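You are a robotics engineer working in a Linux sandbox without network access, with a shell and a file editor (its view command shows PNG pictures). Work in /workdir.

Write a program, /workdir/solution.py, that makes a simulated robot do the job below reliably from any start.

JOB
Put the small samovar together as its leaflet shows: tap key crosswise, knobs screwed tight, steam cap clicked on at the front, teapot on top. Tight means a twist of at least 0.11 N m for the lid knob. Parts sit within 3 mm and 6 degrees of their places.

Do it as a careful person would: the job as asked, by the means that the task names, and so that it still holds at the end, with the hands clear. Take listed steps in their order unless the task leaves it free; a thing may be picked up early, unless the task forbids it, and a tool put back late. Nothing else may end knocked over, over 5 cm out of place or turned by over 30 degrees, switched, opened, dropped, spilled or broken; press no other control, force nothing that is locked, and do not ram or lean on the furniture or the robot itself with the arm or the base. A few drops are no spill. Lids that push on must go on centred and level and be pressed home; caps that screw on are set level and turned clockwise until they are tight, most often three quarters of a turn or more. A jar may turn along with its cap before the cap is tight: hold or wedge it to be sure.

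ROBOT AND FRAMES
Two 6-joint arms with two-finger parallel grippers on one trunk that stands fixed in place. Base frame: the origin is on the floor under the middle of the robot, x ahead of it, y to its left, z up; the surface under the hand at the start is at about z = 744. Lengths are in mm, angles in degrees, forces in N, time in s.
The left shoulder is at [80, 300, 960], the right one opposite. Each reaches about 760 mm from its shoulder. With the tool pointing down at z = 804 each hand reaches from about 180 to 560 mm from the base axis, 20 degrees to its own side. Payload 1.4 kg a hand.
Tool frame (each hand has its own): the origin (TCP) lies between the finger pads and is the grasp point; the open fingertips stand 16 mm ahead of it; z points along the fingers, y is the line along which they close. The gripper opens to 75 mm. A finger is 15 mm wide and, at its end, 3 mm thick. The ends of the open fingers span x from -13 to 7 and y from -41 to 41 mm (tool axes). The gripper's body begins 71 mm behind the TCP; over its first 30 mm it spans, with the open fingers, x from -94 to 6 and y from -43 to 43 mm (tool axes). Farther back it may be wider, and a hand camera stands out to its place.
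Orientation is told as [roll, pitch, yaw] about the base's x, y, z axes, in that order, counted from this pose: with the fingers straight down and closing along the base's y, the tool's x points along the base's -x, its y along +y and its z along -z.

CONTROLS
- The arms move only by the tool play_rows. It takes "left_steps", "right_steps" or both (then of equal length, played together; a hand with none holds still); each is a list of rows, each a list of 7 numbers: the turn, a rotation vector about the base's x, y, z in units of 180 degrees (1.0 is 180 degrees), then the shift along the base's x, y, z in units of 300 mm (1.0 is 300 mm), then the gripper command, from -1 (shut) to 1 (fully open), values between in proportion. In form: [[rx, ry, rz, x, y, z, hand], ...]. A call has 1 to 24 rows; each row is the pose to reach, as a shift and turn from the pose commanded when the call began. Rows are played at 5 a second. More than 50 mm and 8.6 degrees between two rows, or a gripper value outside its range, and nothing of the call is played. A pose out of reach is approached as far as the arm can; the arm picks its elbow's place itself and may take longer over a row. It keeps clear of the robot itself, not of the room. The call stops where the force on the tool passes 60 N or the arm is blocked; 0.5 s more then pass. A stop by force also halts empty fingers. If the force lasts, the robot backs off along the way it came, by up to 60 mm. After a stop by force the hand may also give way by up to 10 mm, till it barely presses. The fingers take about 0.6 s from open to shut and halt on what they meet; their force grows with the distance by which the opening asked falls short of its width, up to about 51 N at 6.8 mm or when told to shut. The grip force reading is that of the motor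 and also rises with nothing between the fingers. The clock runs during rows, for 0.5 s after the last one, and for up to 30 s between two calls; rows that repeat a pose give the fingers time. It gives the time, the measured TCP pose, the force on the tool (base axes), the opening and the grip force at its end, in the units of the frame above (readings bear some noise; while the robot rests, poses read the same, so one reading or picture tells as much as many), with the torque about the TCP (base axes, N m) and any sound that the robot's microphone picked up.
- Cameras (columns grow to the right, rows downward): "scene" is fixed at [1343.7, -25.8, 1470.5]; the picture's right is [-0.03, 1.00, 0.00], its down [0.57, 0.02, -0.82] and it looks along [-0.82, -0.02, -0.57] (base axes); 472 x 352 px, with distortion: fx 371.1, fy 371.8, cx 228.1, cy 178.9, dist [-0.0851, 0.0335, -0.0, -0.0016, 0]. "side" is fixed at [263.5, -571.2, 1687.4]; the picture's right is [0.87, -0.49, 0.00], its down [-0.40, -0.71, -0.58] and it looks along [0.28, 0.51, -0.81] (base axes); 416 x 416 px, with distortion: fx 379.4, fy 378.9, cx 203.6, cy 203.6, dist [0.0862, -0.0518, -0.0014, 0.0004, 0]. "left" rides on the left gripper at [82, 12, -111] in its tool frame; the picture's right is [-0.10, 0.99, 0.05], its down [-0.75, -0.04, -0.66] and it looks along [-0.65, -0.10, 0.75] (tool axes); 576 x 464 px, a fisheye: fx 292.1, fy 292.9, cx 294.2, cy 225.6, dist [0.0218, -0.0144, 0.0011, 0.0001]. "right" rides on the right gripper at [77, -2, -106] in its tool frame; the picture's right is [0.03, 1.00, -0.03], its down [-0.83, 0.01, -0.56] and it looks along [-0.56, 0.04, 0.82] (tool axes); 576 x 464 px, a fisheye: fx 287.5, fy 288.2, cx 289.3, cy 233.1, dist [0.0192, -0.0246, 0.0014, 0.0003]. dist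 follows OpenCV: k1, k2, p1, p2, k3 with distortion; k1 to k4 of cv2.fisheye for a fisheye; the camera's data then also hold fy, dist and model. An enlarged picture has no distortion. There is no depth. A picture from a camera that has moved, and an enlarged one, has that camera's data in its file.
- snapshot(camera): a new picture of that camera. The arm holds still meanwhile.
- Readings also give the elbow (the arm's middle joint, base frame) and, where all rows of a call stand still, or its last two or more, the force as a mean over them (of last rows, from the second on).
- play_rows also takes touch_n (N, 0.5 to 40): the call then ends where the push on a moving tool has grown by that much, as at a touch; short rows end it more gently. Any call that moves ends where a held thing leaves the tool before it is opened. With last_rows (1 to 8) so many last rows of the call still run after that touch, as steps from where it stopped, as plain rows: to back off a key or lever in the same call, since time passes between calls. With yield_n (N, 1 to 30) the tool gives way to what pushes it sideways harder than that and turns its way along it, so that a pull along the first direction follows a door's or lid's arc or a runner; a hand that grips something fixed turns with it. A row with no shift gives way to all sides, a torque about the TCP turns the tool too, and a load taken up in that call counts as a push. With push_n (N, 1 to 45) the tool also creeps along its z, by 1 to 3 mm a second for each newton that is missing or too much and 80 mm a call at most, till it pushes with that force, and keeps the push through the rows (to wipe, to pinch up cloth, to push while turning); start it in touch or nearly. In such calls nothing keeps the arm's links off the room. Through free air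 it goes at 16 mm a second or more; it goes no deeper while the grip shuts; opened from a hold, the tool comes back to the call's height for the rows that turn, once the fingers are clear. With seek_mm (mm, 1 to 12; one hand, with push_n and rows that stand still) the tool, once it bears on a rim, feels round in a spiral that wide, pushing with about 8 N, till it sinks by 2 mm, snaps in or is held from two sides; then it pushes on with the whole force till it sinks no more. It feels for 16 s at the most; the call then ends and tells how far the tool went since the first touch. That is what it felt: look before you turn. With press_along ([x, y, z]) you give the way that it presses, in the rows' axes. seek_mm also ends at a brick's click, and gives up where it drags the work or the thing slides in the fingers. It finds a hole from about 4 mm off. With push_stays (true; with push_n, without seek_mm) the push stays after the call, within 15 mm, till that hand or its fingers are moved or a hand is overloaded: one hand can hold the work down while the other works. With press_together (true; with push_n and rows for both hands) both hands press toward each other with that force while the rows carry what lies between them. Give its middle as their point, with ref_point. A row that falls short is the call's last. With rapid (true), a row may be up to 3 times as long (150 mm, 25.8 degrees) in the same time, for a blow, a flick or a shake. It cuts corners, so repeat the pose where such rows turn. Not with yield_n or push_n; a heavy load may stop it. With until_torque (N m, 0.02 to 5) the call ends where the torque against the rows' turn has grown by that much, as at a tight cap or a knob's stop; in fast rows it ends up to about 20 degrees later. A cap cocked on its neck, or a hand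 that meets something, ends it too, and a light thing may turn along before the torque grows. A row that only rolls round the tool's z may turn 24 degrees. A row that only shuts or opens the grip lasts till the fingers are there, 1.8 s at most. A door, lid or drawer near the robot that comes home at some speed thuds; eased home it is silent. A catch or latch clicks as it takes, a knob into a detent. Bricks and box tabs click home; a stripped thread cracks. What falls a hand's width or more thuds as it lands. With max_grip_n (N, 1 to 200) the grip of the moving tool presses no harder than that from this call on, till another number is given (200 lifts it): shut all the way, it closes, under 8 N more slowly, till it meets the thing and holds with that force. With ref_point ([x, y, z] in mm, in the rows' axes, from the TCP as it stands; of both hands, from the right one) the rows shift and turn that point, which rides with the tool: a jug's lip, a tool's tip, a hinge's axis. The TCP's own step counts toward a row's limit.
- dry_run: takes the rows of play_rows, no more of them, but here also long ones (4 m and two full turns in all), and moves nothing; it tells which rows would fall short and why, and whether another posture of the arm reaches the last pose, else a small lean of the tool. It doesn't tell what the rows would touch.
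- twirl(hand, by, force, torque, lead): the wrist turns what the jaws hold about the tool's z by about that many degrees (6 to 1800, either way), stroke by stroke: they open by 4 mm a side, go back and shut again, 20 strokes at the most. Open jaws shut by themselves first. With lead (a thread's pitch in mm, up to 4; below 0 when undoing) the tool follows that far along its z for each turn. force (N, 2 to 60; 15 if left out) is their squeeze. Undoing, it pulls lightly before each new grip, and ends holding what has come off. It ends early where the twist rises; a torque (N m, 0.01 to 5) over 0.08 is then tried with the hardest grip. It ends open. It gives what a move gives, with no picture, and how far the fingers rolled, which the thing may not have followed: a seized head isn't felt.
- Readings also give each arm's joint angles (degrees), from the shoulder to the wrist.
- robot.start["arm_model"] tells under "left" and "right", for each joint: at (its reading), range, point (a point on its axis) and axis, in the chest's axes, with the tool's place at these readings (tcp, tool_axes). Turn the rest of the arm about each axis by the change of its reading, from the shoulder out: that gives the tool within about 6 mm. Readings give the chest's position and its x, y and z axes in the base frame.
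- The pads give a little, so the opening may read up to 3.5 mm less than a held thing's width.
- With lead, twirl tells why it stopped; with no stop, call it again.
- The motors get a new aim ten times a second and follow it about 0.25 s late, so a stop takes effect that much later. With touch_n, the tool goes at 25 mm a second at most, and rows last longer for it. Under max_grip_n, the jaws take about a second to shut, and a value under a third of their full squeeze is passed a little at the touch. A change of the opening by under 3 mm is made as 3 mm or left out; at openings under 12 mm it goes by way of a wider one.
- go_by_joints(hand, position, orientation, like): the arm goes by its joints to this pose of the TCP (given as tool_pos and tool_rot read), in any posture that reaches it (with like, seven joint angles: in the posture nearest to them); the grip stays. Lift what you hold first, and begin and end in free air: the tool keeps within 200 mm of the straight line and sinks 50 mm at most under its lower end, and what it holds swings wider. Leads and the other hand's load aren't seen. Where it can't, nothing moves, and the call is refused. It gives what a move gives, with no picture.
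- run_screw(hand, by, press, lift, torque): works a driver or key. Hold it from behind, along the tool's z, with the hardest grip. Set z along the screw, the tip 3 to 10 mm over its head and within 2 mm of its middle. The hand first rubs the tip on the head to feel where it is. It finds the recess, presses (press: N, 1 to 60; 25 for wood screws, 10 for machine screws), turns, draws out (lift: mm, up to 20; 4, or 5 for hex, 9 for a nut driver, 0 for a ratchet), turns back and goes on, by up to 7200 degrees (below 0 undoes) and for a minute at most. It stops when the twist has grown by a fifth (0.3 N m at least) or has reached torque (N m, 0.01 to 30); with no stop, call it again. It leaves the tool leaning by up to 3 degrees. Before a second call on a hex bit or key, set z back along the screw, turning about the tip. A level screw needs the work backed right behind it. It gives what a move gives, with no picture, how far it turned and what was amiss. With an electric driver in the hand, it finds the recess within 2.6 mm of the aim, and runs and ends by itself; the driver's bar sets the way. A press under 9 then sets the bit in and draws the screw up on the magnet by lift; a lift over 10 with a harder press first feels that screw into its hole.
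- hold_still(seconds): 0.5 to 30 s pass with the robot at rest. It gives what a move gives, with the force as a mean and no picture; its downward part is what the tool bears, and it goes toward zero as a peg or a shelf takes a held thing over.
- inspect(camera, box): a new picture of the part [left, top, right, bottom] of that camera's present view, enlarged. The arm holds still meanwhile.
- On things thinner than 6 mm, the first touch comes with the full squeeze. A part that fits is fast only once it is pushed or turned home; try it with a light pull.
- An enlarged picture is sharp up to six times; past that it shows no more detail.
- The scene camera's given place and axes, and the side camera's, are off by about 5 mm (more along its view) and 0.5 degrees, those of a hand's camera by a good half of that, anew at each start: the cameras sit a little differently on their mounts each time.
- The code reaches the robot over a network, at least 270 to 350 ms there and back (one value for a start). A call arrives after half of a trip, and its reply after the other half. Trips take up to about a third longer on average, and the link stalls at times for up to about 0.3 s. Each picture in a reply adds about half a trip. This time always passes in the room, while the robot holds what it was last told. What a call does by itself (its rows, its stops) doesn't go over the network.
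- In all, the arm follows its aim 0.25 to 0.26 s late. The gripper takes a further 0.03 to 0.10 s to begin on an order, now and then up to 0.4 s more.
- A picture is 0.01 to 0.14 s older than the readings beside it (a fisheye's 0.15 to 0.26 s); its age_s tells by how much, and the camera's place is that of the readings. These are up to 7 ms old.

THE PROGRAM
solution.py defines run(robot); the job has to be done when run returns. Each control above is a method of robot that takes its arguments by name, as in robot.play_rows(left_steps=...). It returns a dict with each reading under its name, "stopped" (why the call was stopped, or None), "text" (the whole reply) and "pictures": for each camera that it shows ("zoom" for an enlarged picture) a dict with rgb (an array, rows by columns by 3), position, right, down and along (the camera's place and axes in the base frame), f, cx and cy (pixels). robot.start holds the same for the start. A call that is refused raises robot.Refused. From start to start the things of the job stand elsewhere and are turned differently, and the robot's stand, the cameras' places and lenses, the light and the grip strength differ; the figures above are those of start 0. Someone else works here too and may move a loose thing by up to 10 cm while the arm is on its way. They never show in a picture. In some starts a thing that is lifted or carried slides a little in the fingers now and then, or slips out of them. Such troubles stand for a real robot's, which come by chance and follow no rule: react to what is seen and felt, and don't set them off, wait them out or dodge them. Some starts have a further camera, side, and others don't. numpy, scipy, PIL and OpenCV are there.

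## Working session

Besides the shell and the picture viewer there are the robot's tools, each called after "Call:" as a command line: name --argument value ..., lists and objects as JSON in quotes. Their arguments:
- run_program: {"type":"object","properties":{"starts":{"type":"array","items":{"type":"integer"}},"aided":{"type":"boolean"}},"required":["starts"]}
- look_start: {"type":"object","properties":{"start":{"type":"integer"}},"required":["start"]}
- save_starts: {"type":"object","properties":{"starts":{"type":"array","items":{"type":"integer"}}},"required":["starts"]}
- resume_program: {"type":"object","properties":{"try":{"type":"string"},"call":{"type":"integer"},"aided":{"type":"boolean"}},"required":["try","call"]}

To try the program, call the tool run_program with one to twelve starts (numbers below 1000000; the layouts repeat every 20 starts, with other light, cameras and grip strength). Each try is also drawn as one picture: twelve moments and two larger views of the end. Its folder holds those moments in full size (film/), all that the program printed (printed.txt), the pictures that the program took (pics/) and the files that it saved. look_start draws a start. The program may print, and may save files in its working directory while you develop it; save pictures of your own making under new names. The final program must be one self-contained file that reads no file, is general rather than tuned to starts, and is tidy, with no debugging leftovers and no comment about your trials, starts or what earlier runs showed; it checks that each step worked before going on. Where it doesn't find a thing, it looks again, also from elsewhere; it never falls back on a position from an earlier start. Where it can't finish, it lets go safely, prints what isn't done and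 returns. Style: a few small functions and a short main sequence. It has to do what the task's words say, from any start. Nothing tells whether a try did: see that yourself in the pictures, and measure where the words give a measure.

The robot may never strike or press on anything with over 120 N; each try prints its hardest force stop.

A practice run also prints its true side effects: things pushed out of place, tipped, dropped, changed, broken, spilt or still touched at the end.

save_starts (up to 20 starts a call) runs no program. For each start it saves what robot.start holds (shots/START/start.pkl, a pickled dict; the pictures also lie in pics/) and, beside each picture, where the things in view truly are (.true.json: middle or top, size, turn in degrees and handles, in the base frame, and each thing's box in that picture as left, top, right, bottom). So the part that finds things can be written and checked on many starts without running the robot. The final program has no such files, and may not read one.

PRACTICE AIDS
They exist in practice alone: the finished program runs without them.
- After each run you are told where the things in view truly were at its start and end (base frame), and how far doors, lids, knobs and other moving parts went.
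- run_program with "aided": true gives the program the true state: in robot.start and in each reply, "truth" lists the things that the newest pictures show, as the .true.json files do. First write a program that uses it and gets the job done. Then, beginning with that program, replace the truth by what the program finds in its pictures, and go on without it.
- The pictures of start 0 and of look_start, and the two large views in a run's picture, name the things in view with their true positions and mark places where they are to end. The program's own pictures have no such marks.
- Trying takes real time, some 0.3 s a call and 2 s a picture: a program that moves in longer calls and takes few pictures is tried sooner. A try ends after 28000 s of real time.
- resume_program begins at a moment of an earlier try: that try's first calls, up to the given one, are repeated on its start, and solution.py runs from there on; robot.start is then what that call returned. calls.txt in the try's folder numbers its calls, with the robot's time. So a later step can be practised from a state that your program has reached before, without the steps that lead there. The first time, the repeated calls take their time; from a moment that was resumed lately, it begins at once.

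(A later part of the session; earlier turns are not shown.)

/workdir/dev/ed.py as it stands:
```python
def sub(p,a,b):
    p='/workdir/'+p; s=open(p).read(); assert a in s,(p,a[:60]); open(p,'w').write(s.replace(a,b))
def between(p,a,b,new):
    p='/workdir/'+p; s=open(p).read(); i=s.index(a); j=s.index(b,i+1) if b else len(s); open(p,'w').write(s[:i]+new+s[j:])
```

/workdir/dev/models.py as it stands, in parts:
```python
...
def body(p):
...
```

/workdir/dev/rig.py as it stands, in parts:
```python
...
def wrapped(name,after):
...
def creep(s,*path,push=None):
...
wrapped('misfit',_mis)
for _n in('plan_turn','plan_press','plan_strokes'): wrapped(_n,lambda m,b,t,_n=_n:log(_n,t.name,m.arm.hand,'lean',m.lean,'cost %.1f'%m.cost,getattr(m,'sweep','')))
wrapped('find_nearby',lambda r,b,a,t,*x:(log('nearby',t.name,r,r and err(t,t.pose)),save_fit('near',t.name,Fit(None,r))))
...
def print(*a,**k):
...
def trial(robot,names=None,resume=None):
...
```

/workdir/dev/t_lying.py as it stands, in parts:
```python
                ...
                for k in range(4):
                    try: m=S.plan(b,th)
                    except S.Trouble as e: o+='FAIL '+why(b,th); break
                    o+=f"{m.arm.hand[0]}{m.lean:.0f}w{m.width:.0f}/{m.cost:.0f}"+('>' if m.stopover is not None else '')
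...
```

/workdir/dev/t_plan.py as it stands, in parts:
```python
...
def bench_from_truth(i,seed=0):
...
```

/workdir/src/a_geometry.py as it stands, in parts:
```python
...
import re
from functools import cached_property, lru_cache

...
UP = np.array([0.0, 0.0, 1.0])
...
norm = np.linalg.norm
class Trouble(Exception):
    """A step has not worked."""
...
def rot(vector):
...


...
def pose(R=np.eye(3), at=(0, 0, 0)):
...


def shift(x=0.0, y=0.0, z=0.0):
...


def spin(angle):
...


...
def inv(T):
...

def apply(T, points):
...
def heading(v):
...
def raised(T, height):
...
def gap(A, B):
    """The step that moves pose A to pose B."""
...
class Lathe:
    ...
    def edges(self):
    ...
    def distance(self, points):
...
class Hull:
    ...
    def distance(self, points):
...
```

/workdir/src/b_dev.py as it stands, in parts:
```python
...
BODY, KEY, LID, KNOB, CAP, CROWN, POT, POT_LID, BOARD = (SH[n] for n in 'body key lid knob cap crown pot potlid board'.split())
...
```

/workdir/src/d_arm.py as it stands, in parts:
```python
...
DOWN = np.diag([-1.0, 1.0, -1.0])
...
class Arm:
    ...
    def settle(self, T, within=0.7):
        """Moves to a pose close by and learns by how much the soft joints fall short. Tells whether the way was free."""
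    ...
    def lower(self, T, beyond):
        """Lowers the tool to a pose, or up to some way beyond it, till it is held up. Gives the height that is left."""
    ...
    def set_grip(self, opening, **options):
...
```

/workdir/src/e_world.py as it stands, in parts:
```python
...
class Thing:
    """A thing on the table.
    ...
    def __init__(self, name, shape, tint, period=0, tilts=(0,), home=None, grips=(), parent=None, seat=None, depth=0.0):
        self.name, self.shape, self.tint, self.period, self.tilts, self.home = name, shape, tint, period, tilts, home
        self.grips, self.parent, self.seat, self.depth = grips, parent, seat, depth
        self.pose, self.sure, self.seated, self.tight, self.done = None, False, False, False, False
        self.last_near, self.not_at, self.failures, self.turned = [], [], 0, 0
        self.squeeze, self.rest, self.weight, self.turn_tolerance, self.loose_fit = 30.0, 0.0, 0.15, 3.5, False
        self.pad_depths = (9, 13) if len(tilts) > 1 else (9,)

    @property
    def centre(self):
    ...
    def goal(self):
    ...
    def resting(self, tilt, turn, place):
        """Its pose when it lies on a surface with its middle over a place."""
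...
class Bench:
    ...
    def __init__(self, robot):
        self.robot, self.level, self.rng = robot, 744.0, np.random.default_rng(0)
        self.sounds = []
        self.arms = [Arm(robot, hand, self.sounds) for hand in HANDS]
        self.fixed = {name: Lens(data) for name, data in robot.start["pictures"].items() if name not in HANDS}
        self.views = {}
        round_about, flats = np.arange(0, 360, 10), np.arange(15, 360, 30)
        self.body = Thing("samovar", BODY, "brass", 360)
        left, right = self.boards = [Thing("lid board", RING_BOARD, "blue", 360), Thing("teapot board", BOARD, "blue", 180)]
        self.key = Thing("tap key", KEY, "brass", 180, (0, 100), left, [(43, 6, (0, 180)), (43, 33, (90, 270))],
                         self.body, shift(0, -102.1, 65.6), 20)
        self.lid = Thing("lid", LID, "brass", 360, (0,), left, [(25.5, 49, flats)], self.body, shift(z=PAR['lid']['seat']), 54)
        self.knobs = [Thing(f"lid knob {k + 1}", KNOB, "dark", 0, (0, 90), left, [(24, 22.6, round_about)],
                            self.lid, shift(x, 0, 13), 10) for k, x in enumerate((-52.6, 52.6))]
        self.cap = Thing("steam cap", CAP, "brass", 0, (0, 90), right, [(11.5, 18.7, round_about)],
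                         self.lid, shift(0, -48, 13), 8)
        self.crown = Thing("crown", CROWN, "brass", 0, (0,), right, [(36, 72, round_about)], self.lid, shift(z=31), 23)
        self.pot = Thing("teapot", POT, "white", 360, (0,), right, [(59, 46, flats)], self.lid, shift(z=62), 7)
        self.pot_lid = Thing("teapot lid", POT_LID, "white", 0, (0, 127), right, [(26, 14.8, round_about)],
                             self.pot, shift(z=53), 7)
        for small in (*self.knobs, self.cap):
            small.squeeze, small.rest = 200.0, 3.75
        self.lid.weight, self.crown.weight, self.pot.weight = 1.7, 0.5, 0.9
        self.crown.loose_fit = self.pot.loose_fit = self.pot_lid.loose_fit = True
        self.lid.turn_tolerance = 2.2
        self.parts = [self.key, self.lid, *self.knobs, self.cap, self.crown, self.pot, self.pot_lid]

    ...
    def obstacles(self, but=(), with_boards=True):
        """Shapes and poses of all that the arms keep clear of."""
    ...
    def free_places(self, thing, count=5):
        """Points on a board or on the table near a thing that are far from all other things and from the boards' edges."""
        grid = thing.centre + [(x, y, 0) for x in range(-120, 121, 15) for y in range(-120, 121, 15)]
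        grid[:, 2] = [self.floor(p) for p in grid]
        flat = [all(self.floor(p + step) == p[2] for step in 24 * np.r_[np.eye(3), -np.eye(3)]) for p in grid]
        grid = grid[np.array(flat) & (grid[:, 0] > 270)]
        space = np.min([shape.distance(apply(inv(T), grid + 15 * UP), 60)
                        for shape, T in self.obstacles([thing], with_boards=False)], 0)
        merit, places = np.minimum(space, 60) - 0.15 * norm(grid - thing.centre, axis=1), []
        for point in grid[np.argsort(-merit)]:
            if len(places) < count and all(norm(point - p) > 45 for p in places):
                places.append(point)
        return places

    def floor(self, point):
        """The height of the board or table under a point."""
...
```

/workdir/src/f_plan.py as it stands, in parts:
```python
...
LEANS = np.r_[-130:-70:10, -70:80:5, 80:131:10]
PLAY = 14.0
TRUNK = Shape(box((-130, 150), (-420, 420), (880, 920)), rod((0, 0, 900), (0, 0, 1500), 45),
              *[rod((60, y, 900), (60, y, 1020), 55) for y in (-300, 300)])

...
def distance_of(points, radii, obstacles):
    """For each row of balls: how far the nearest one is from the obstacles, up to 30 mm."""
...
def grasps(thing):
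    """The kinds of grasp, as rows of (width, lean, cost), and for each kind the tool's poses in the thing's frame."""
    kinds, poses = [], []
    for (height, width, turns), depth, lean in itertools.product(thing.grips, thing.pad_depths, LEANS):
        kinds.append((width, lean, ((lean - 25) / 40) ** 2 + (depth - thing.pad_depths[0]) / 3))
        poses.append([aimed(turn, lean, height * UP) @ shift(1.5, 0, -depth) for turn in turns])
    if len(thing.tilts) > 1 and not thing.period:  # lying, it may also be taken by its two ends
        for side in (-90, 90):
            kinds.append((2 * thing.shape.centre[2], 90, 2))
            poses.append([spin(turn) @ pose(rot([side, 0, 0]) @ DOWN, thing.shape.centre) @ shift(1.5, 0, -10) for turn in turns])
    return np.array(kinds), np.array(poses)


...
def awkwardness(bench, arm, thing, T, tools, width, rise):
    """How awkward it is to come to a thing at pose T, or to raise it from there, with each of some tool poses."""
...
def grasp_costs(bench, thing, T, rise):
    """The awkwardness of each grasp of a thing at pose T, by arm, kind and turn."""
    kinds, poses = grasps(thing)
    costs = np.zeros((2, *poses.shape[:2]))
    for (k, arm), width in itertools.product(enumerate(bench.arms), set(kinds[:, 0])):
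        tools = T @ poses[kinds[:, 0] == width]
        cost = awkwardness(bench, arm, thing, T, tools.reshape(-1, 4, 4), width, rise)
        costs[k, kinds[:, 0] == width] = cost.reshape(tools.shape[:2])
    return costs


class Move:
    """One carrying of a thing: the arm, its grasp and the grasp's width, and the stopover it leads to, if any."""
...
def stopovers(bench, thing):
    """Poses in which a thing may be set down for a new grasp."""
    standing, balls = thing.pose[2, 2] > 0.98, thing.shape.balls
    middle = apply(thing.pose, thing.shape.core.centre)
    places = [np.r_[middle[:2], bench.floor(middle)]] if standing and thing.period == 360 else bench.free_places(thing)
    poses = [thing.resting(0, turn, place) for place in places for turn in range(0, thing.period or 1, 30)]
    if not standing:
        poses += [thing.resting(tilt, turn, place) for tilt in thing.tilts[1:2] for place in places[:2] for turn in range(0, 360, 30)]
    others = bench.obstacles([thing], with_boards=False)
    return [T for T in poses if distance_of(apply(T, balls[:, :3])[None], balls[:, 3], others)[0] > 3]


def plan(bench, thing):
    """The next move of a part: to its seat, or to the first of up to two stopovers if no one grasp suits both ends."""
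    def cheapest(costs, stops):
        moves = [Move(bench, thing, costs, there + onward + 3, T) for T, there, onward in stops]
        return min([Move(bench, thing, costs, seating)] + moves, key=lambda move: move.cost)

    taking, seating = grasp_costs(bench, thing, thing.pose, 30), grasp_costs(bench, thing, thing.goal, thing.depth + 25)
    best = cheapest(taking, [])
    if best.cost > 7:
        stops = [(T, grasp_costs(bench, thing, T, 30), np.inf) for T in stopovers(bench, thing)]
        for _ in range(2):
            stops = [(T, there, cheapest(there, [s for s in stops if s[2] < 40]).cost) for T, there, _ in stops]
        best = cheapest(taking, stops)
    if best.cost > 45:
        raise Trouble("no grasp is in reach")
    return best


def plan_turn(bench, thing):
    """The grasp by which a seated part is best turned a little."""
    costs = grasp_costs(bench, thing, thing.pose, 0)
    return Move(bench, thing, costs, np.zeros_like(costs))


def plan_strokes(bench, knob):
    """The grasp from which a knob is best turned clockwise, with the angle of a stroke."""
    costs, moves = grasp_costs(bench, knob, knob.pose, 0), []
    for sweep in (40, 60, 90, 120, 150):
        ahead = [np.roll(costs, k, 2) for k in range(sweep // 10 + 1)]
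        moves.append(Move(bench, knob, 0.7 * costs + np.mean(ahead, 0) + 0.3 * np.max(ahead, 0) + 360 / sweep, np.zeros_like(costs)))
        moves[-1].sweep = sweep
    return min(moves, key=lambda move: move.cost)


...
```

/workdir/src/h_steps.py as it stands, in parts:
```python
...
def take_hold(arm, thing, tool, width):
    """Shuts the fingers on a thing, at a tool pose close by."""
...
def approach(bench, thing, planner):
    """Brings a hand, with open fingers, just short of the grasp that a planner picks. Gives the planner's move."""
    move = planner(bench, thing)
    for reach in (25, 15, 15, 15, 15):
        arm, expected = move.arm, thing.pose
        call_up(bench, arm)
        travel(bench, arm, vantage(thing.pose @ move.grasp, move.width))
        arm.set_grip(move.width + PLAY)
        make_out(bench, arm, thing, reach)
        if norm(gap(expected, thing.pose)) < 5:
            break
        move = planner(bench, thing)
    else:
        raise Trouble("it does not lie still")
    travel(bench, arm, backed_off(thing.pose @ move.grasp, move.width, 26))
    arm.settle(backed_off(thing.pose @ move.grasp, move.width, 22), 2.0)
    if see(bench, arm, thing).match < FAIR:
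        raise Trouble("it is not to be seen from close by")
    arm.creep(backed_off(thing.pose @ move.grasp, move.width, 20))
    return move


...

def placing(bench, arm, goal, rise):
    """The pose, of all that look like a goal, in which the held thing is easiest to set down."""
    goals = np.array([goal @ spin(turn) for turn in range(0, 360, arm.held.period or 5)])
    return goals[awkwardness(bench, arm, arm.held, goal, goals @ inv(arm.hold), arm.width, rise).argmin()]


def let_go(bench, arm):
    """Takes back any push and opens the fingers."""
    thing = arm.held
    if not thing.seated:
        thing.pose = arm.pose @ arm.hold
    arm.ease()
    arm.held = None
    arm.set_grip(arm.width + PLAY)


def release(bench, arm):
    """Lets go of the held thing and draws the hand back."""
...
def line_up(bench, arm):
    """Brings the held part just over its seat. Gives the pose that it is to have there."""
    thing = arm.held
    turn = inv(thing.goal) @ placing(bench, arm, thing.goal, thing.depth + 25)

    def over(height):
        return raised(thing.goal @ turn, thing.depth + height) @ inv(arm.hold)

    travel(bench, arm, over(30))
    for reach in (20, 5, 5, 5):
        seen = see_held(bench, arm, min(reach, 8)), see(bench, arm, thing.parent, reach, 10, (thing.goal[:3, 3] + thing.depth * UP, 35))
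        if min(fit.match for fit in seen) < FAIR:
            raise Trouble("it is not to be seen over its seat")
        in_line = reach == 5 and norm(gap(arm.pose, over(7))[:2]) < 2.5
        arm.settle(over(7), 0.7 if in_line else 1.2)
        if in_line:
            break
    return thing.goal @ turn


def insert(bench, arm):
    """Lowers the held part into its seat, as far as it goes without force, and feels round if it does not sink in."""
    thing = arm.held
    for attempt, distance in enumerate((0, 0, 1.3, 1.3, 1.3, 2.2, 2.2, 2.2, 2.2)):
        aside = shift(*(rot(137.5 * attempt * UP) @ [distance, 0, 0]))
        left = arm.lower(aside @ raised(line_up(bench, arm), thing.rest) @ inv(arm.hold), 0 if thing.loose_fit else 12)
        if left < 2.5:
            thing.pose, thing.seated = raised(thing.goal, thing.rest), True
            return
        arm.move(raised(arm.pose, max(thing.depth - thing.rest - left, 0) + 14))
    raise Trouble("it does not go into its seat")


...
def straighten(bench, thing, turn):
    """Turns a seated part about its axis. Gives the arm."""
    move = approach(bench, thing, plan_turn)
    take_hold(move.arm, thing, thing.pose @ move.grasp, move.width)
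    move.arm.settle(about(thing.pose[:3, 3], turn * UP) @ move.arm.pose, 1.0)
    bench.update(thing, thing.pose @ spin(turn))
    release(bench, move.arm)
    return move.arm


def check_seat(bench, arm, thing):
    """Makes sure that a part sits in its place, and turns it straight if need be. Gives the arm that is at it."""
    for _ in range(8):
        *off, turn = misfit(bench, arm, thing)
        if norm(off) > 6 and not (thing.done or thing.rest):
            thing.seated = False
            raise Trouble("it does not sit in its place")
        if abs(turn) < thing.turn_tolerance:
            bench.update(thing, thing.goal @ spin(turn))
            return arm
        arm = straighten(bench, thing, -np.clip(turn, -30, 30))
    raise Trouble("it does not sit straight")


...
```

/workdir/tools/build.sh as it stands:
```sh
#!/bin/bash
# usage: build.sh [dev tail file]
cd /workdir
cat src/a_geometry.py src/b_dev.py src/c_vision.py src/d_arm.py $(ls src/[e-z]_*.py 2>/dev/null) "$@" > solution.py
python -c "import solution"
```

```bash
cd /workdir/dev; python - <<'E'
from ed import *
sub('src/e_world.py',"        self.pad_depths = (9, 13) if len(tilts) > 1 else (9,)\n","        self.pad_depths, self.skews = (9, 13) if len(tilts) > 1 else (9,), (0,)\n")
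sub('src/e_world.py',"        self.lid.turn_tolerance = 2.2\n","        self.lid.turn_tolerance, self.key.skews = 2.2, (0, 30, 60, 90, -60, -30)\n")
sub('src/f_plan.py',"""    taking, seating = grasp_costs(bench, thing, thing.pose, 30), grasp_costs(bench, thing, thing.goal, thing.depth + 25)
""","""    taking = grasp_costs(bench, thing, thing.pose, 30)
    seating = np.min([grasp_costs(bench, thing, thing.goal @ spin(skew), thing.depth + 25) + SKEW_COST * bool(skew)
                      for skew in thing.skews], 0)
""")
sub('src/f_plan.py',"PLAY = 14.0\n","PLAY = 14.0\nSKEW_COST = 12.0\n")
between('src/f_plan.py',"def plan_turn","def plan_strokes",'''def plan_turn(bench, thing, turn=0):
    """The grasp by which a seated part is best turned a little."""
    costs = np.maximum(*(grasp_costs(bench, thing, thing.pose @ spin(angle), 0) for angle in (0, turn)))
    return Move(bench, thing, costs, np.zeros_like(costs))


def plan_sweep(bench, key):
    """A grasp by the key's faces, not as it stands but turned as nearly crosswise as a hand can have it."""
    kinds, moves = grasps(key)[0], []
    for skew in range(-30, 31, 15):
        T = key.goal @ spin(skew)
        costs = grasp_costs(bench, key, T, 0) + abs(skew) / 5 + 99 * ((kinds[:, :1] > 6) | (kinds[:, 1:2] < 25))
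        moves.append(Move(bench, key, costs, np.zeros_like(costs), T))
    move = min(moves, key=lambda m: m.cost)
    move.grasp, move.width = spin(gap(key.pose, move.stopover)[5]) @ move.grasp, kinds[:, 0].max()
    return move


''')
between('src/h_steps.py',"def placing","def let_go",'''def placing(bench, arm, goal, rise, skews=(0,)):
    """The pose, of all that look like a goal or are skewed from it, in which the held thing is easiest to set down."""
    goals = np.array([[goal @ spin(skew + turn) for turn in range(0, 360, arm.held.period or 5)] for skew in skews])
    costs = [awkwardness(bench, arm, arm.held, alike[0], alike @ inv(arm.hold), arm.width, rise) + SKEW_COST * bool(skew)
             for skew, alike in zip(skews, goals)]
    return goals.reshape(-1, 4, 4)[np.argmin(costs)]


''')
sub('src/h_steps.py',"placing(bench, arm, thing.goal, thing.depth + 25)","placing(bench, arm, thing.goal, thing.depth + 25, thing.skews)")
sub('src/h_steps.py',"""        left = arm.lower(aside @ raised(line_up(bench, arm), thing.rest) @ inv(arm.hold), 0 if thing.loose_fit else 12)
        if left < 2.5:
            thing.pose, thing.seated = raised(thing.goal, thing.rest), True
""","""        goal = raised(line_up(bench, arm), thing.rest)
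        left = arm.lower(aside @ goal @ inv(arm.hold), 0 if thing.loose_fit else 12)
        if left < 2.5:
            thing.pose, thing.seated = goal, True
""")
sub('src/h_steps.py',"""    move = approach(bench, thing, plan_turn)
    take_hold(move.arm""","""    move = approach(bench, thing, partial(plan_turn, turn=turn))
    take_hold(move.arm""")
sub('src/a_geometry.py',"cached_property, lru_cache","cached_property, lru_cache, partial")
sub('src/h_steps.py',"def check_seat",'''def sweep_round(bench, key):
    """Turns the seated key farther than a hand can turn with it: one finger pushes a wing along. Gives the arm."""
    move = approach(bench, key, plan_sweep)
    arm, tool, wing = move.arm, key.pose @ move.grasp, key.pose[:3, 0]
    across, ahead = tool[:3, 1], np.cross(tool[:3, 1], UP)
    aside = -7.5 * across * np.sign(across @ (wing * (wing @ ahead) + 0.3 * bench.body.pose[:3, 1]))
    start = shift(*(aside - 26 * ahead)) @ tool
    arm.creep(raised(start, 20))
    arm.set_grip(25)
    arm.settle(start, 1.0)
    arm.creep(shift(*(aside + 4 * ahead)) @ tool)
    key.pose = move.stopover
    take_hold(arm, key, tool, 6)
    release(bench, arm)
    return arm


def check_seat''')
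sub('src/h_steps.py',"        arm = straighten(bench, thing, -np.clip(turn, -30, 30))\n","""        far_off = thing is bench.key and abs(turn) > 45
        arm = sweep_round(bench, thing) if far_off else straighten(bench, thing, -np.clip(turn, -35, 35))
""")
sub('src/h_steps.py',"""    move = planner(bench, thing)
    for reach in (25, 15, 15, 15, 15):
        arm, expected = move.arm, thing.pose
""","""    for reach in (25, 15, 15, 15, 15):
        move, expected = planner(bench, thing), thing.pose
        if move.cost > 50:
            raise Trouble("no grasp is in reach")
        arm = move.arm
""")
sub('src/h_steps.py',"""            break
        move = planner(bench, thing)
    else:""","""            break
    else:""")
sub('src/f_plan.py',"""    if best.cost > 45:
        raise Trouble("no grasp is in reach")
""","")
sub('dev/t_lying.py',"""                    try: m=S.plan(b,th)
                    except S.Trouble as e: o+=""","""                    m=S.plan(b,th)
                    if m.cost>50: o+=""")
sub('dev/t_plan.py',"""            try: m=S.plan(b,th)
            except S.Trouble as e: o+=""","""            m=S.plan(b,th)
            if m.cost>50: o+=""")
sub('dev/rig.py',"for _n in('plan_turn','plan_press','plan_strokes'): wrapped(_n,lambda m,b,t,_n=_n:","for _n in('plan_turn','plan_press','plan_strokes','plan_sweep'): wrapped(_n,lambda m,b,t,_n=_n,**k:")
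E
cd ..; tools/build.sh; cd dev
(python t_lying.py 0 "tap key" 3 40 > /tmp/a.txt & python t_lying.py 1 "tap key" 3 40 > /tmp/b.txt; wait; cat /tmp/a.txt /tmp/b.txt | grep -v "take inf"); python - <<'E'
from t_plan import *
for i in range(20):
    b=bench_from_truth(i); k=b.key; k.pose=k.goal@S.spin(90); k.seated=True; m=S.plan_sweep(b,k); t=S.gap(k.goal,m.stopover)[5]
    k.pose=m.stopover; n=S.plan_turn(b,k,-t)
    print(i,m.arm.hand[0],m.lean,'%.0f'%m.cost,'to %.0f'%t,'then',n.arm.hand[0],n.width,'%.0f'%n.cost,end=' | ')
E
```

```text
6 tap key [228. 172. 748.] 100 axis -167 FAIL take 6
16 tap key [480. 145. 756.] 100 axis 10 l110w33/47>l-80w33/23>l65w33/5
[(('tap key', 'FAIL'), 8), (('tap key', 0), 10), (('tap key', 1), 11), (('tap key', 2), 1)] 54s
1 tap key [397. 124. 739.] 100 axis 104 FAIL take 52 w/o samovar 0 w/o lid board 5
1 tap key [413. 144. 739.] 100 axis -97 FAIL take 5
9 tap key [336.  82. 739.] 100 axis -85 FAIL take 6
[(('tap key', 'FAIL'), 5), (('tap key', 0), 12), (('tap key', 1), 13)] 55s
0 r 30.0 0 to 0 then l 33.0 0 | 1 r 55.0 1 to 0 then r 6.0 1 | 2 r 30.0 1 to 0 then r 33.0 0 | 3 r 30.0 0 to 0 then l 33.0 0 | 4 r 30.0 1 to 0 then r 33.0 0 | 5 r 30.0 0 to 0 then r 33.0 0 | 6 l 30.0 0 to 0 then l 6.0 0 | 7 l 30.0 0 to 0 then l 6.0 0 | 8 l 35.0 0 to 0 then r 33.0 0 | 9 l 40.0 0 to 0 then l 6.0 0 | 10 r 30.0 0 to 0 then l 33.0 0 | 11 r 30.0 0 to 0 then r 33.0 0 | 12 l 50.0 1 to 0 then r 33.0 0 | 13 r 30.0 0 to 0 then l 33.0 0 | 14 r 30.0 0 to 0 then r 6.0 0 | 15 l 30.0 0 to 0 then r 33.0 0 | 16 r 30.0 0 to 0 then l 33.0 0 | 17 l 30.0 0 to 0 then r 33.0 0 | 18 r 30.0 0 to 0 then r 6.0 0 | 19 l 45.0 1 to 0 then r 33.0 0 | 
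```

```bash
cd /workdir/dev; python - <<'E'
from ed import *
between('src/f_plan.py',"def plan_sweep","def plan_strokes",'''def plan_sweep(bench, key):
    """The grasp that would take the key by its faces if it stood crosswise, opened wide enough for it as it stands."""
    widths, leans, _ = grasps(key)[0].T
    costs = grasp_costs(bench, key, key.goal, 0) + 99 * ((widths > widths.min()) | (leans < 25))[:, None]
    move = Move(bench, key, costs, np.zeros_like(costs))
    move.grasp, move.width = spin(gap(key.pose, key.goal)[5]) @ move.grasp, widths.max()
    return move


''')
sub('src/h_steps.py',"    key.pose = move.stopover\n","    key.pose = key.pose @ spin(gap(key.pose, key.goal)[5])\n")
E
cd ..; tools/build.sh; cd dev; python - <<'E'
from t_plan import *
np.set_printoptions(precision=0,suppress=True,linewidth=220)
b=bench_from_truth(1); th=b.key
kinds,poses=S.grasps(th); m=(kinds[:,0]==33)
def show(tag,c):
    c=c[:,m].min(2).reshape(2,2,-1)
    for a in (0,1):
      for d in (0,1):
        if c[a,d].min()<99: print('%-24s'%tag,'lr'[a],d,' '.join('%2d'%x if x<99 else ' .' for x in c[a,d]))
print(' '*28,' '.join('%2d'%(abs(x)%100) for x in S.LEANS))
th.pose=th.resting(100,-7,np.array([413,144,739.])); show('take',S.grasp_costs(b,th,th.pose,30))
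show('seat90',S.grasp_costs(b,th,th.goal@S.spin(90),45))
print(b.free_places(th))
for T in S.stopovers(b,th)[-24:-12]: show('%s %d'%(T[:3,3],S.heading(T[:,2])),S.grasp_costs(b,th,T,30))
E
```

```text
                             30 20 10  0 90 80 70 65 60 55 50 45 40 35 30 25 20 15 10  5  0  5 10 15 20 25 30 35 40 45 50 55 60 65 70 75 80 90  0 10 20 30
take                     l 1  5  .  .  .  .  .  .  .  .  .  .  .  .  .  .  .  .  .  .  .  .  .  .  .  .  .  .  .  .  .  .  .  .  .  .  .  .  .  .  .  .  .
seat90                   l 0  .  .  .  .  .  .  2  3  3  4  5  7 10  .  .  .  .  .  .  .  .  .  .  .  .  .  .  .  .  .  .  .  8  6  4  3  3  .  .  .  .  .
seat90                   l 1  .  .  .  .  .  .  2  2  2  3  5  6  8  .  .  .  .  .  .  .  .  .  .  .  .  .  .  .  .  .  .  .  7  4  3  2  2  .  .  .  .  .
seat90                   r 0  .  .  .  .  .  .  .  .  .  .  .  .  .  .  .  .  .  .  .  .  .  .  .  .  .  .  .  .  .  .  .  8  6  5  3  2  2  .  .  .  .  .
seat90                   r 1  .  .  .  .  .  .  .  .  .  .  .  .  .  .  .  .  .  .  .  .  .  .  .  .  .  .  .  .  .  7  7  6  5  3  2  1  1  .  .  .  .  .
[array([443., 159., 739.]), array([398., 144., 739.]), array([488., 144., 739.]), array([428., 219., 748.]), array([338., 114., 739.])]
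[415. 159. 752.] 0       l 1  .  .  .  .  .  .  .  .  .  .  .  .  .  .  .  .  .  .  .  .  .  .  .  .  .  .  .  .  .  .  .  .  .  .  .  .  . 76  .  .  .  .
[418. 145. 752.] 29      l 1  .  .  .  .  .  .  .  .  .  .  .  .  .  .  .  .  .  .  .  .  .  .  .  .  .  .  .  .  .  .  .  .  .  .  .  .  .  .  . 82  .  .
[457. 134. 752.] 120     l 1  .  .  .  .  .  .  . 17  7  .  .  .  .  .  .  .  .  .  .  .  .  .  .  .  .  .  .  .  .  .  .  .  .  .  .  .  .  .  .  .  .  .
[468. 173. 752.] -149    l 1  . 31 73 74  .  .  .  .  .  .  .  .  .  .  .  .  .  .  .  .  .  .  .  .  .  .  .  .  .  .  .  .  . 33 39  .  .  .  .  .  .  .
```

```bash
cd /workdir/dev; python - <<'E'
from ed import *
between('src/e_world.py',"        grid = thing.centre + [(x, y, 0)","        for point in grid[np.argsort",'''        grid = thing.centre + [(x, y, 0) for x in range(-180, 181, 15) for y in range(-180, 181, 15)]
        grid[:, 2] = [self.floor(p) for p in grid]
        flat = [all(self.floor(p + step) == p[2] for step in 36 * np.r_[np.eye(2, 3), -np.eye(2, 3)]) for p in grid]
        grid = grid[np.array(flat) & (abs(grid[:, 0] - 410) < 140)]
        low, high = (np.min([shape.distance(apply(inv(T), grid + height * UP), reach)
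                             for shape, T in self.obstacles([thing], with_boards=False)], 0)
                     for height, reach in ((15, 60), (130, 110)))
        merit, places = low + 0.7 * high - 0.15 * norm(grid - thing.centre, axis=1), []
''')
sub('src/f_plan.py',"for place in places[:2] for","for place in places[:3] for")
E
cd ..; tools/build.sh; cd dev; cat > t_key1.py <<'E'
from t_plan import *
b=bench_from_truth(1); th=b.key; rng=np.random.default_rng(int(sys.argv[1])); n=0
while n<14:
    p=np.array([400,155,739.])+rng.uniform(-22,22,3)*[1,1,0]; turn=rng.uniform(0,360)
    for tilt in range(100,126,3):
        T=th.resting(tilt,turn,p)
        if S.distance_of(S.apply(T,th.shape.edges[:,:3])[None],np.zeros(len(th.shape.edges)),b.obstacles([th]))[0]>-0.3: break
    else: continue
    n+=1; th.pose=T; o=''
    for k in range(4):
        m=S.plan(b,th)
        if m.cost>50: o+='FAIL %.0f'%S.grasp_costs(b,th,th.pose,30).min(); break
        o+=f"{m.arm.hand[0]}{m.lean:.0f}w{m.width:.0f}/{m.cost:.0f}"+('>' if m.stopover is not None else '')
        if m.stopover is None: break
        th.pose=m.stopover
    print(p.round(),tilt,'axis %.0f'%S.heading(T[:,2]),o)
E
python t_key1.py 0 > /tmp/a.txt & python t_key1.py 1; wait; cat /tmp/a.txt
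```

```text
[401. 175. 739.] 118 axis -108 l-120w33/49>l75w33/20
[402. 134. 739.] 100 axis 104 FAIL inf
[384. 151. 739.] 100 axis 4 FAIL inf
[411. 145. 739.] 100 axis -97 l-130w33/45>l75w33/18
[420. 165. 739.] 100 axis 10 FAIL inf
[385. 176. 739.] 118 axis -48 FAIL inf
[380. 156. 739.] 121 axis -68 FAIL inf
[415. 155. 739.] 100 axis -179 FAIL inf
[386. 168. 739.] 115 axis -61 FAIL inf
[390. 133. 739.] 100 axis 169 l-60w33/28
[415. 145. 739.] 100 axis 140 l-60w33/31
[417. 152. 739.] 106 axis -81 FAIL inf
[407. 144. 739.] 100 axis -14 FAIL inf
[415. 136. 739.] 100 axis -31 FAIL inf
[406. 145. 739.] 103 axis -84 FAIL inf
[416. 134. 739.] 100 axis -27 FAIL inf
[405. 150. 739.] 106 axis -97 l-130w33/46>l80w33/20
[403. 147. 739.] 100 axis 32 FAIL inf
[417. 136. 739.] 100 axis -36 FAIL inf
[398. 168. 739.] 118 axis -71 FAIL inf
[396. 142. 739.] 100 axis 119 l-65w33/28
[391. 163. 739.] 121 axis -111 l-110w33/44>l75w33/19
[394. 138. 739.] 100 axis -116 l-130w33/46>l80w33/20
[411. 155. 739.] 100 axis -167 FAIL inf
[379. 171. 739.] 118 axis -105 l-110w33/45>l75w33/19
[399. 143. 739.] 100 axis -118 l-130w33/46>l80w33/20
[390. 157. 739.] 118 axis -115 l-110w33/45>l75w33/19
[380. 165. 739.] 115 axis -80 FAIL 12
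```

```bash
cd /workdir/dev; python - <<'E'
from ed import *
between('src/f_plan.py',"    if len(thing.tilts) > 1 and not thing.period:","    return np.array(kinds)",'''    if len(thing.tilts) > 1:  # lying, it may also be taken by its two ends
        for side, extra in itertools.product((-90, 90), range(0, thing.period or 1, 15)):
            kinds.append((2 * thing.shape.centre[2], 90, 4))
            poses.append([spin(turn + extra) @ pose(rot([side, 0, 0]) @ DOWN, thing.shape.centre) @ shift(1.5, 0, -10)
                          for turn in turns])
''')
between('src/e_world.py','        self.key = Thing(',"        self.lid = Thing(",'''        key_grips = [(43, 6, (0, 180)), (43, 33, (90, 270))] + [(11, 11.8, (a, a + 180)) for a in range(60, 121, 15)]
        self.key = Thing("tap key", KEY, "brass", 180, (0, 100), left, key_grips, self.body, shift(0, -102.1, 65.6), 20)
''')
sub('src/f_plan.py',"((lean - 25) / 40) ** 2 + (depth","min(((lean - 25) / 40) ** 2, 4) + (depth")
E
cd ..; tools/build.sh; cd dev; time (python t_key1.py 0 > /tmp/a.txt & python t_key1.py 1; wait; cat /tmp/a.txt)
```

```text
[401. 175. 739.] 118 axis -108 r-90w12/28>l75w33/19
[402. 134. 739.] 100 axis 104 l-55w12/32>l75w33/20
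[384. 151. 739.] 100 axis 4 l120w12/34>l75w33/18
[411. 145. 739.] 100 axis -97 l120w12/32>l75w33/18
[420. 165. 739.] 100 axis 10 FAIL 33
[385. 176. 739.] 118 axis -48 l130w12/31>l75w33/18
[380. 156. 739.] 121 axis -68 r-100w12/29>l75w33/18
[415. 155. 739.] 100 axis -179 l-100w12/29>l75w33/19
[386. 168. 739.] 115 axis -61 l130w12/29>l75w33/18
[390. 133. 739.] 100 axis 169 r70w12/26
[415. 145. 739.] 100 axis 140 l-65w33/31
[417. 152. 739.] 106 axis -81 l-130w12/35>l80w33/20
[407. 144. 739.] 100 axis -14 l130w12/31>l75w33/18
[415. 136. 739.] 100 axis -31 l130w12/35>l75w33/20
[406. 145. 739.] 103 axis -84 l-120w12/34>l75w33/18
[416. 134. 739.] 100 axis -27 l130w12/35>l75w33/20
[405. 150. 739.] 106 axis -97 l-120w12/33>l75w33/19
[403. 147. 739.] 100 axis 32 l90w12/28>l75w33/20
[417. 136. 739.] 100 axis -36 l130w12/37>l75w33/20
[398. 168. 739.] 118 axis -71 l130w12/30>l75w33/18
[396. 142. 739.] 100 axis 119 l-65w33/27
[391. 163. 739.] 121 axis -111 r-90w12/27>l75w33/18
[394. 138. 739.] 100 axis -116 l70w12/27
[411. 155. 739.] 100 axis -167 r-55w12/30>l75w33/18
[379. 171. 739.] 118 axis -105 l80w12/26>l75w33/18
[399. 143. 739.] 100 axis -118 l70w12/31
[390. 157. 739.] 118 axis -115 l75w12/28>l75w33/18
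[380. 165. 739.] 115 axis -80 l120w12/28>l75w33/18
real	1m40.608s
user	3m16.705s
sys	0m2.333s
```

```bash
cd /workdir/dev; python - <<'E'
from ed import *
between('src/e_world.py','        key_grips = ',"        self.lid = Thing(",'''        self.key = Thing("tap key", KEY, "brass", 180, (0, 100), left, [(43, 6, (0, 180)), (43, 33, (90, 270))],
                         self.body, shift(0, -102.1, 65.6), 20)
''')
sub('src/e_world.py',"self.pad_depths, self.skews = (9, 13) if len(tilts) > 1 else (9,), (0,)","self.pad_depths, self.skews, self.spare_grips = (9, 13) if len(tilts) > 1 else (9,), (0,), []")
sub('src/e_world.py',"        self.parts = [","        self.key.spare_grips = [(11, 11.8, (turn, turn + 180)) for turn in range(60, 121, 15)]\n        self.parts = [")
sub('src/f_plan.py',"itertools.product(thing.grips, thing.pad_depths","itertools.product(thing.grips + thing.spare_grips, thing.pad_depths")
sub('src/f_plan.py',"""    costs = np.zeros((2, *poses.shape[:2]))
    for (k, arm), width in itertools.product(enumerate(bench.arms), set(kinds[:, 0])):""","""    costs = np.full((2, *poses.shape[:2]), np.inf)
    widths = [width for _, width, _ in thing.grips] if T[2, 2] > 0.98 else set(kinds[:, 0])
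    for (k, arm), width in itertools.product(enumerate(bench.arms), widths):""")
between('src/f_plan.py',"    widths, leans, _ = grasps(key)","    return move\n",'''    (widths, leans, _), (thin, wide) = grasps(key)[0].T, (width for _, width, _ in key.grips)
    costs = grasp_costs(bench, key, key.goal, 0) + 99 * ((widths > thin) | (leans < 25))[:, None]
    move = Move(bench, key, costs, np.zeros_like(costs))
    move.grasp, move.width = spin(gap(key.pose, key.goal)[5]) @ move.grasp, wide
''')
E
cat > r1.py <<'E'
def run(robot):
    k=int(os.getcwd().split('start')[-1])
    trial(robot,['tap key'] if k in (21,41,61) else None)
E
cd ..; tools/build.sh; cd dev; python t_plan.py 0 > /tmp/a.txt & python t_plan.py 1; wait; cat /tmp/a.txt
```

```text
1 p key:l80/27>l75/18 lid:l25/2 nob 1:l90/9>l65/1 nob 2:l70/2 m cap:r45/3 crown:r35/5 eapot:r20/5>r45/1 t lid:r45/1  8s
3 p key:l25/0 lid:l25/3 nob 1:l80/3 nob 2:l30/0 m cap:l20/1 crown:r50/5 eapot:l40/1 t lid:l50/2  2s
5 p key:r25/0 lid:l50/17>l40/10>r50/4 nob 1:r40/2 nob 2:r40/0 m cap:r20/1 crown:r30/5 eapot:r40/0 t lid:r40/1  2s
7 p key:l25/0 lid:l25/2 nob 1:l60/4 nob 2:r40/0 m cap:r15/1 crown:r25/5 eapot:r35/0 t lid:r35/1  2s
9 p key:l40/1 lid:l25/3 nob 1:l-60/7 nob 2:l25/0 m cap:r10/2 crown:r25/5 eapot:r0/4>r30/1 t lid:r30/0  5s
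11 p key:l40/0 lid:r45/5 nob 1:r35/0 nob 2:r25/0 m cap:r20/1 crown:r30/5 eapot:r40/1 t lid:r40/1  2s
13 p key:r45/0 lid:l20/4 nob 1:l-70/8 nob 2:l-70/8 m cap:l15/1 crown:l40/5 eapot:r50/1 t lid:r50/1  6s
15 p key:r45/1 lid:l0/7>l25/3 nob 1:l25/0 nob 2:l35/0 m cap:l20/1 crown:r40/5 eapot:l55/1 t lid:l40/1  2s
17 p key:l25/0 lid:l30/3 nob 1:r35/0 nob 2:r25/0 m cap:r15/1 crown:r30/5 eapot:r20/4>r40/1 t lid:l50/1  3s
19 p key:r25/0 lid:l40/10>r50/4 nob 1:l65/2 nob 2:r35/0 m cap:r20/1 crown:r40/5 eapot:r50/3 t lid:r45/1  1s
0 p key:l25/0 lid:l40/10>l50/4 nob 1:l-65/8 nob 2:l90/5 m cap:r35/1 crown:r45/5 eapot:r60/2 t lid:r50/2  3s
2 p key:r25/0 lid:l45/12>r50/5 nob 1:r35/0 nob 2:r30/0 m cap:r20/1 crown:r35/5 eapot:r50/1 t lid:r45/1  2s
4 p key:r25/1 lid:r15/2 nob 1:l70/3 nob 2:r80/4 m cap:r-30/5 crown:r25/5 eapot:r35/1 t lid:r30/0  2s
6 p key:r20/0 lid:l25/3 nob 1:l20/0 nob 2:l60/3 m cap:r15/1 crown:r25/5 eapot:r35/5 t lid:l40/1  2s
8 p key:r25/1 lid:l0/8>r50/4 nob 1:l40/0 nob 2:l65/3 m cap:r15/1 crown:r25/5 eapot:r50/2 t lid:r35/1  2s
10 p key:l25/0 lid:l20/9>l40/4 nob 1:l65/3 nob 2:l70/2 m cap:l30/1 crown:r45/5 eapot:r20/4>r55/1 t lid:r50/1  3s
12 p key:r25/1 lid:r40/4 nob 1:l80/3 nob 2:r25/0 m cap:r15/1 crown:r25/5 eapot:r35/0 t lid:r35/1  2s
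14 p key:l25/0 lid:l40/3 nob 1:r35/0 nob 2:r25/0 m cap:r15/1 crown:r25/5 eapot:r30/0 t lid:r30/1  2s
16 p key:l25/0 lid:l30/9>l40/3 nob 1:l35/0 nob 2:l40/0 m cap:r30/1 crown:r25/5 eapot:r20/4>r35/1 t lid:r40/1  3s
18 p key:l25/0 lid:l40/4 nob 1:r35/0 nob 2:r25/0 m cap:l30/1 crown:r35/5 eapot:r35/1 t lid:r35/1  2s
```

```bash
cd /workdir; tools/build.sh dev/rig.py dev/r1.py; cat > tools/mon.sh <<'E'
for i in $(seq 200); do echo $(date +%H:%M) $(free -m | awk 'NR==2{print $3}') $(ps aux | grep -c '[p]ython'); sleep 60; done > /tmp/mon.txt
E
nohup setsid bash tools/mon.sh >/dev/null 2>&1 &
```

```text
(no output)
```

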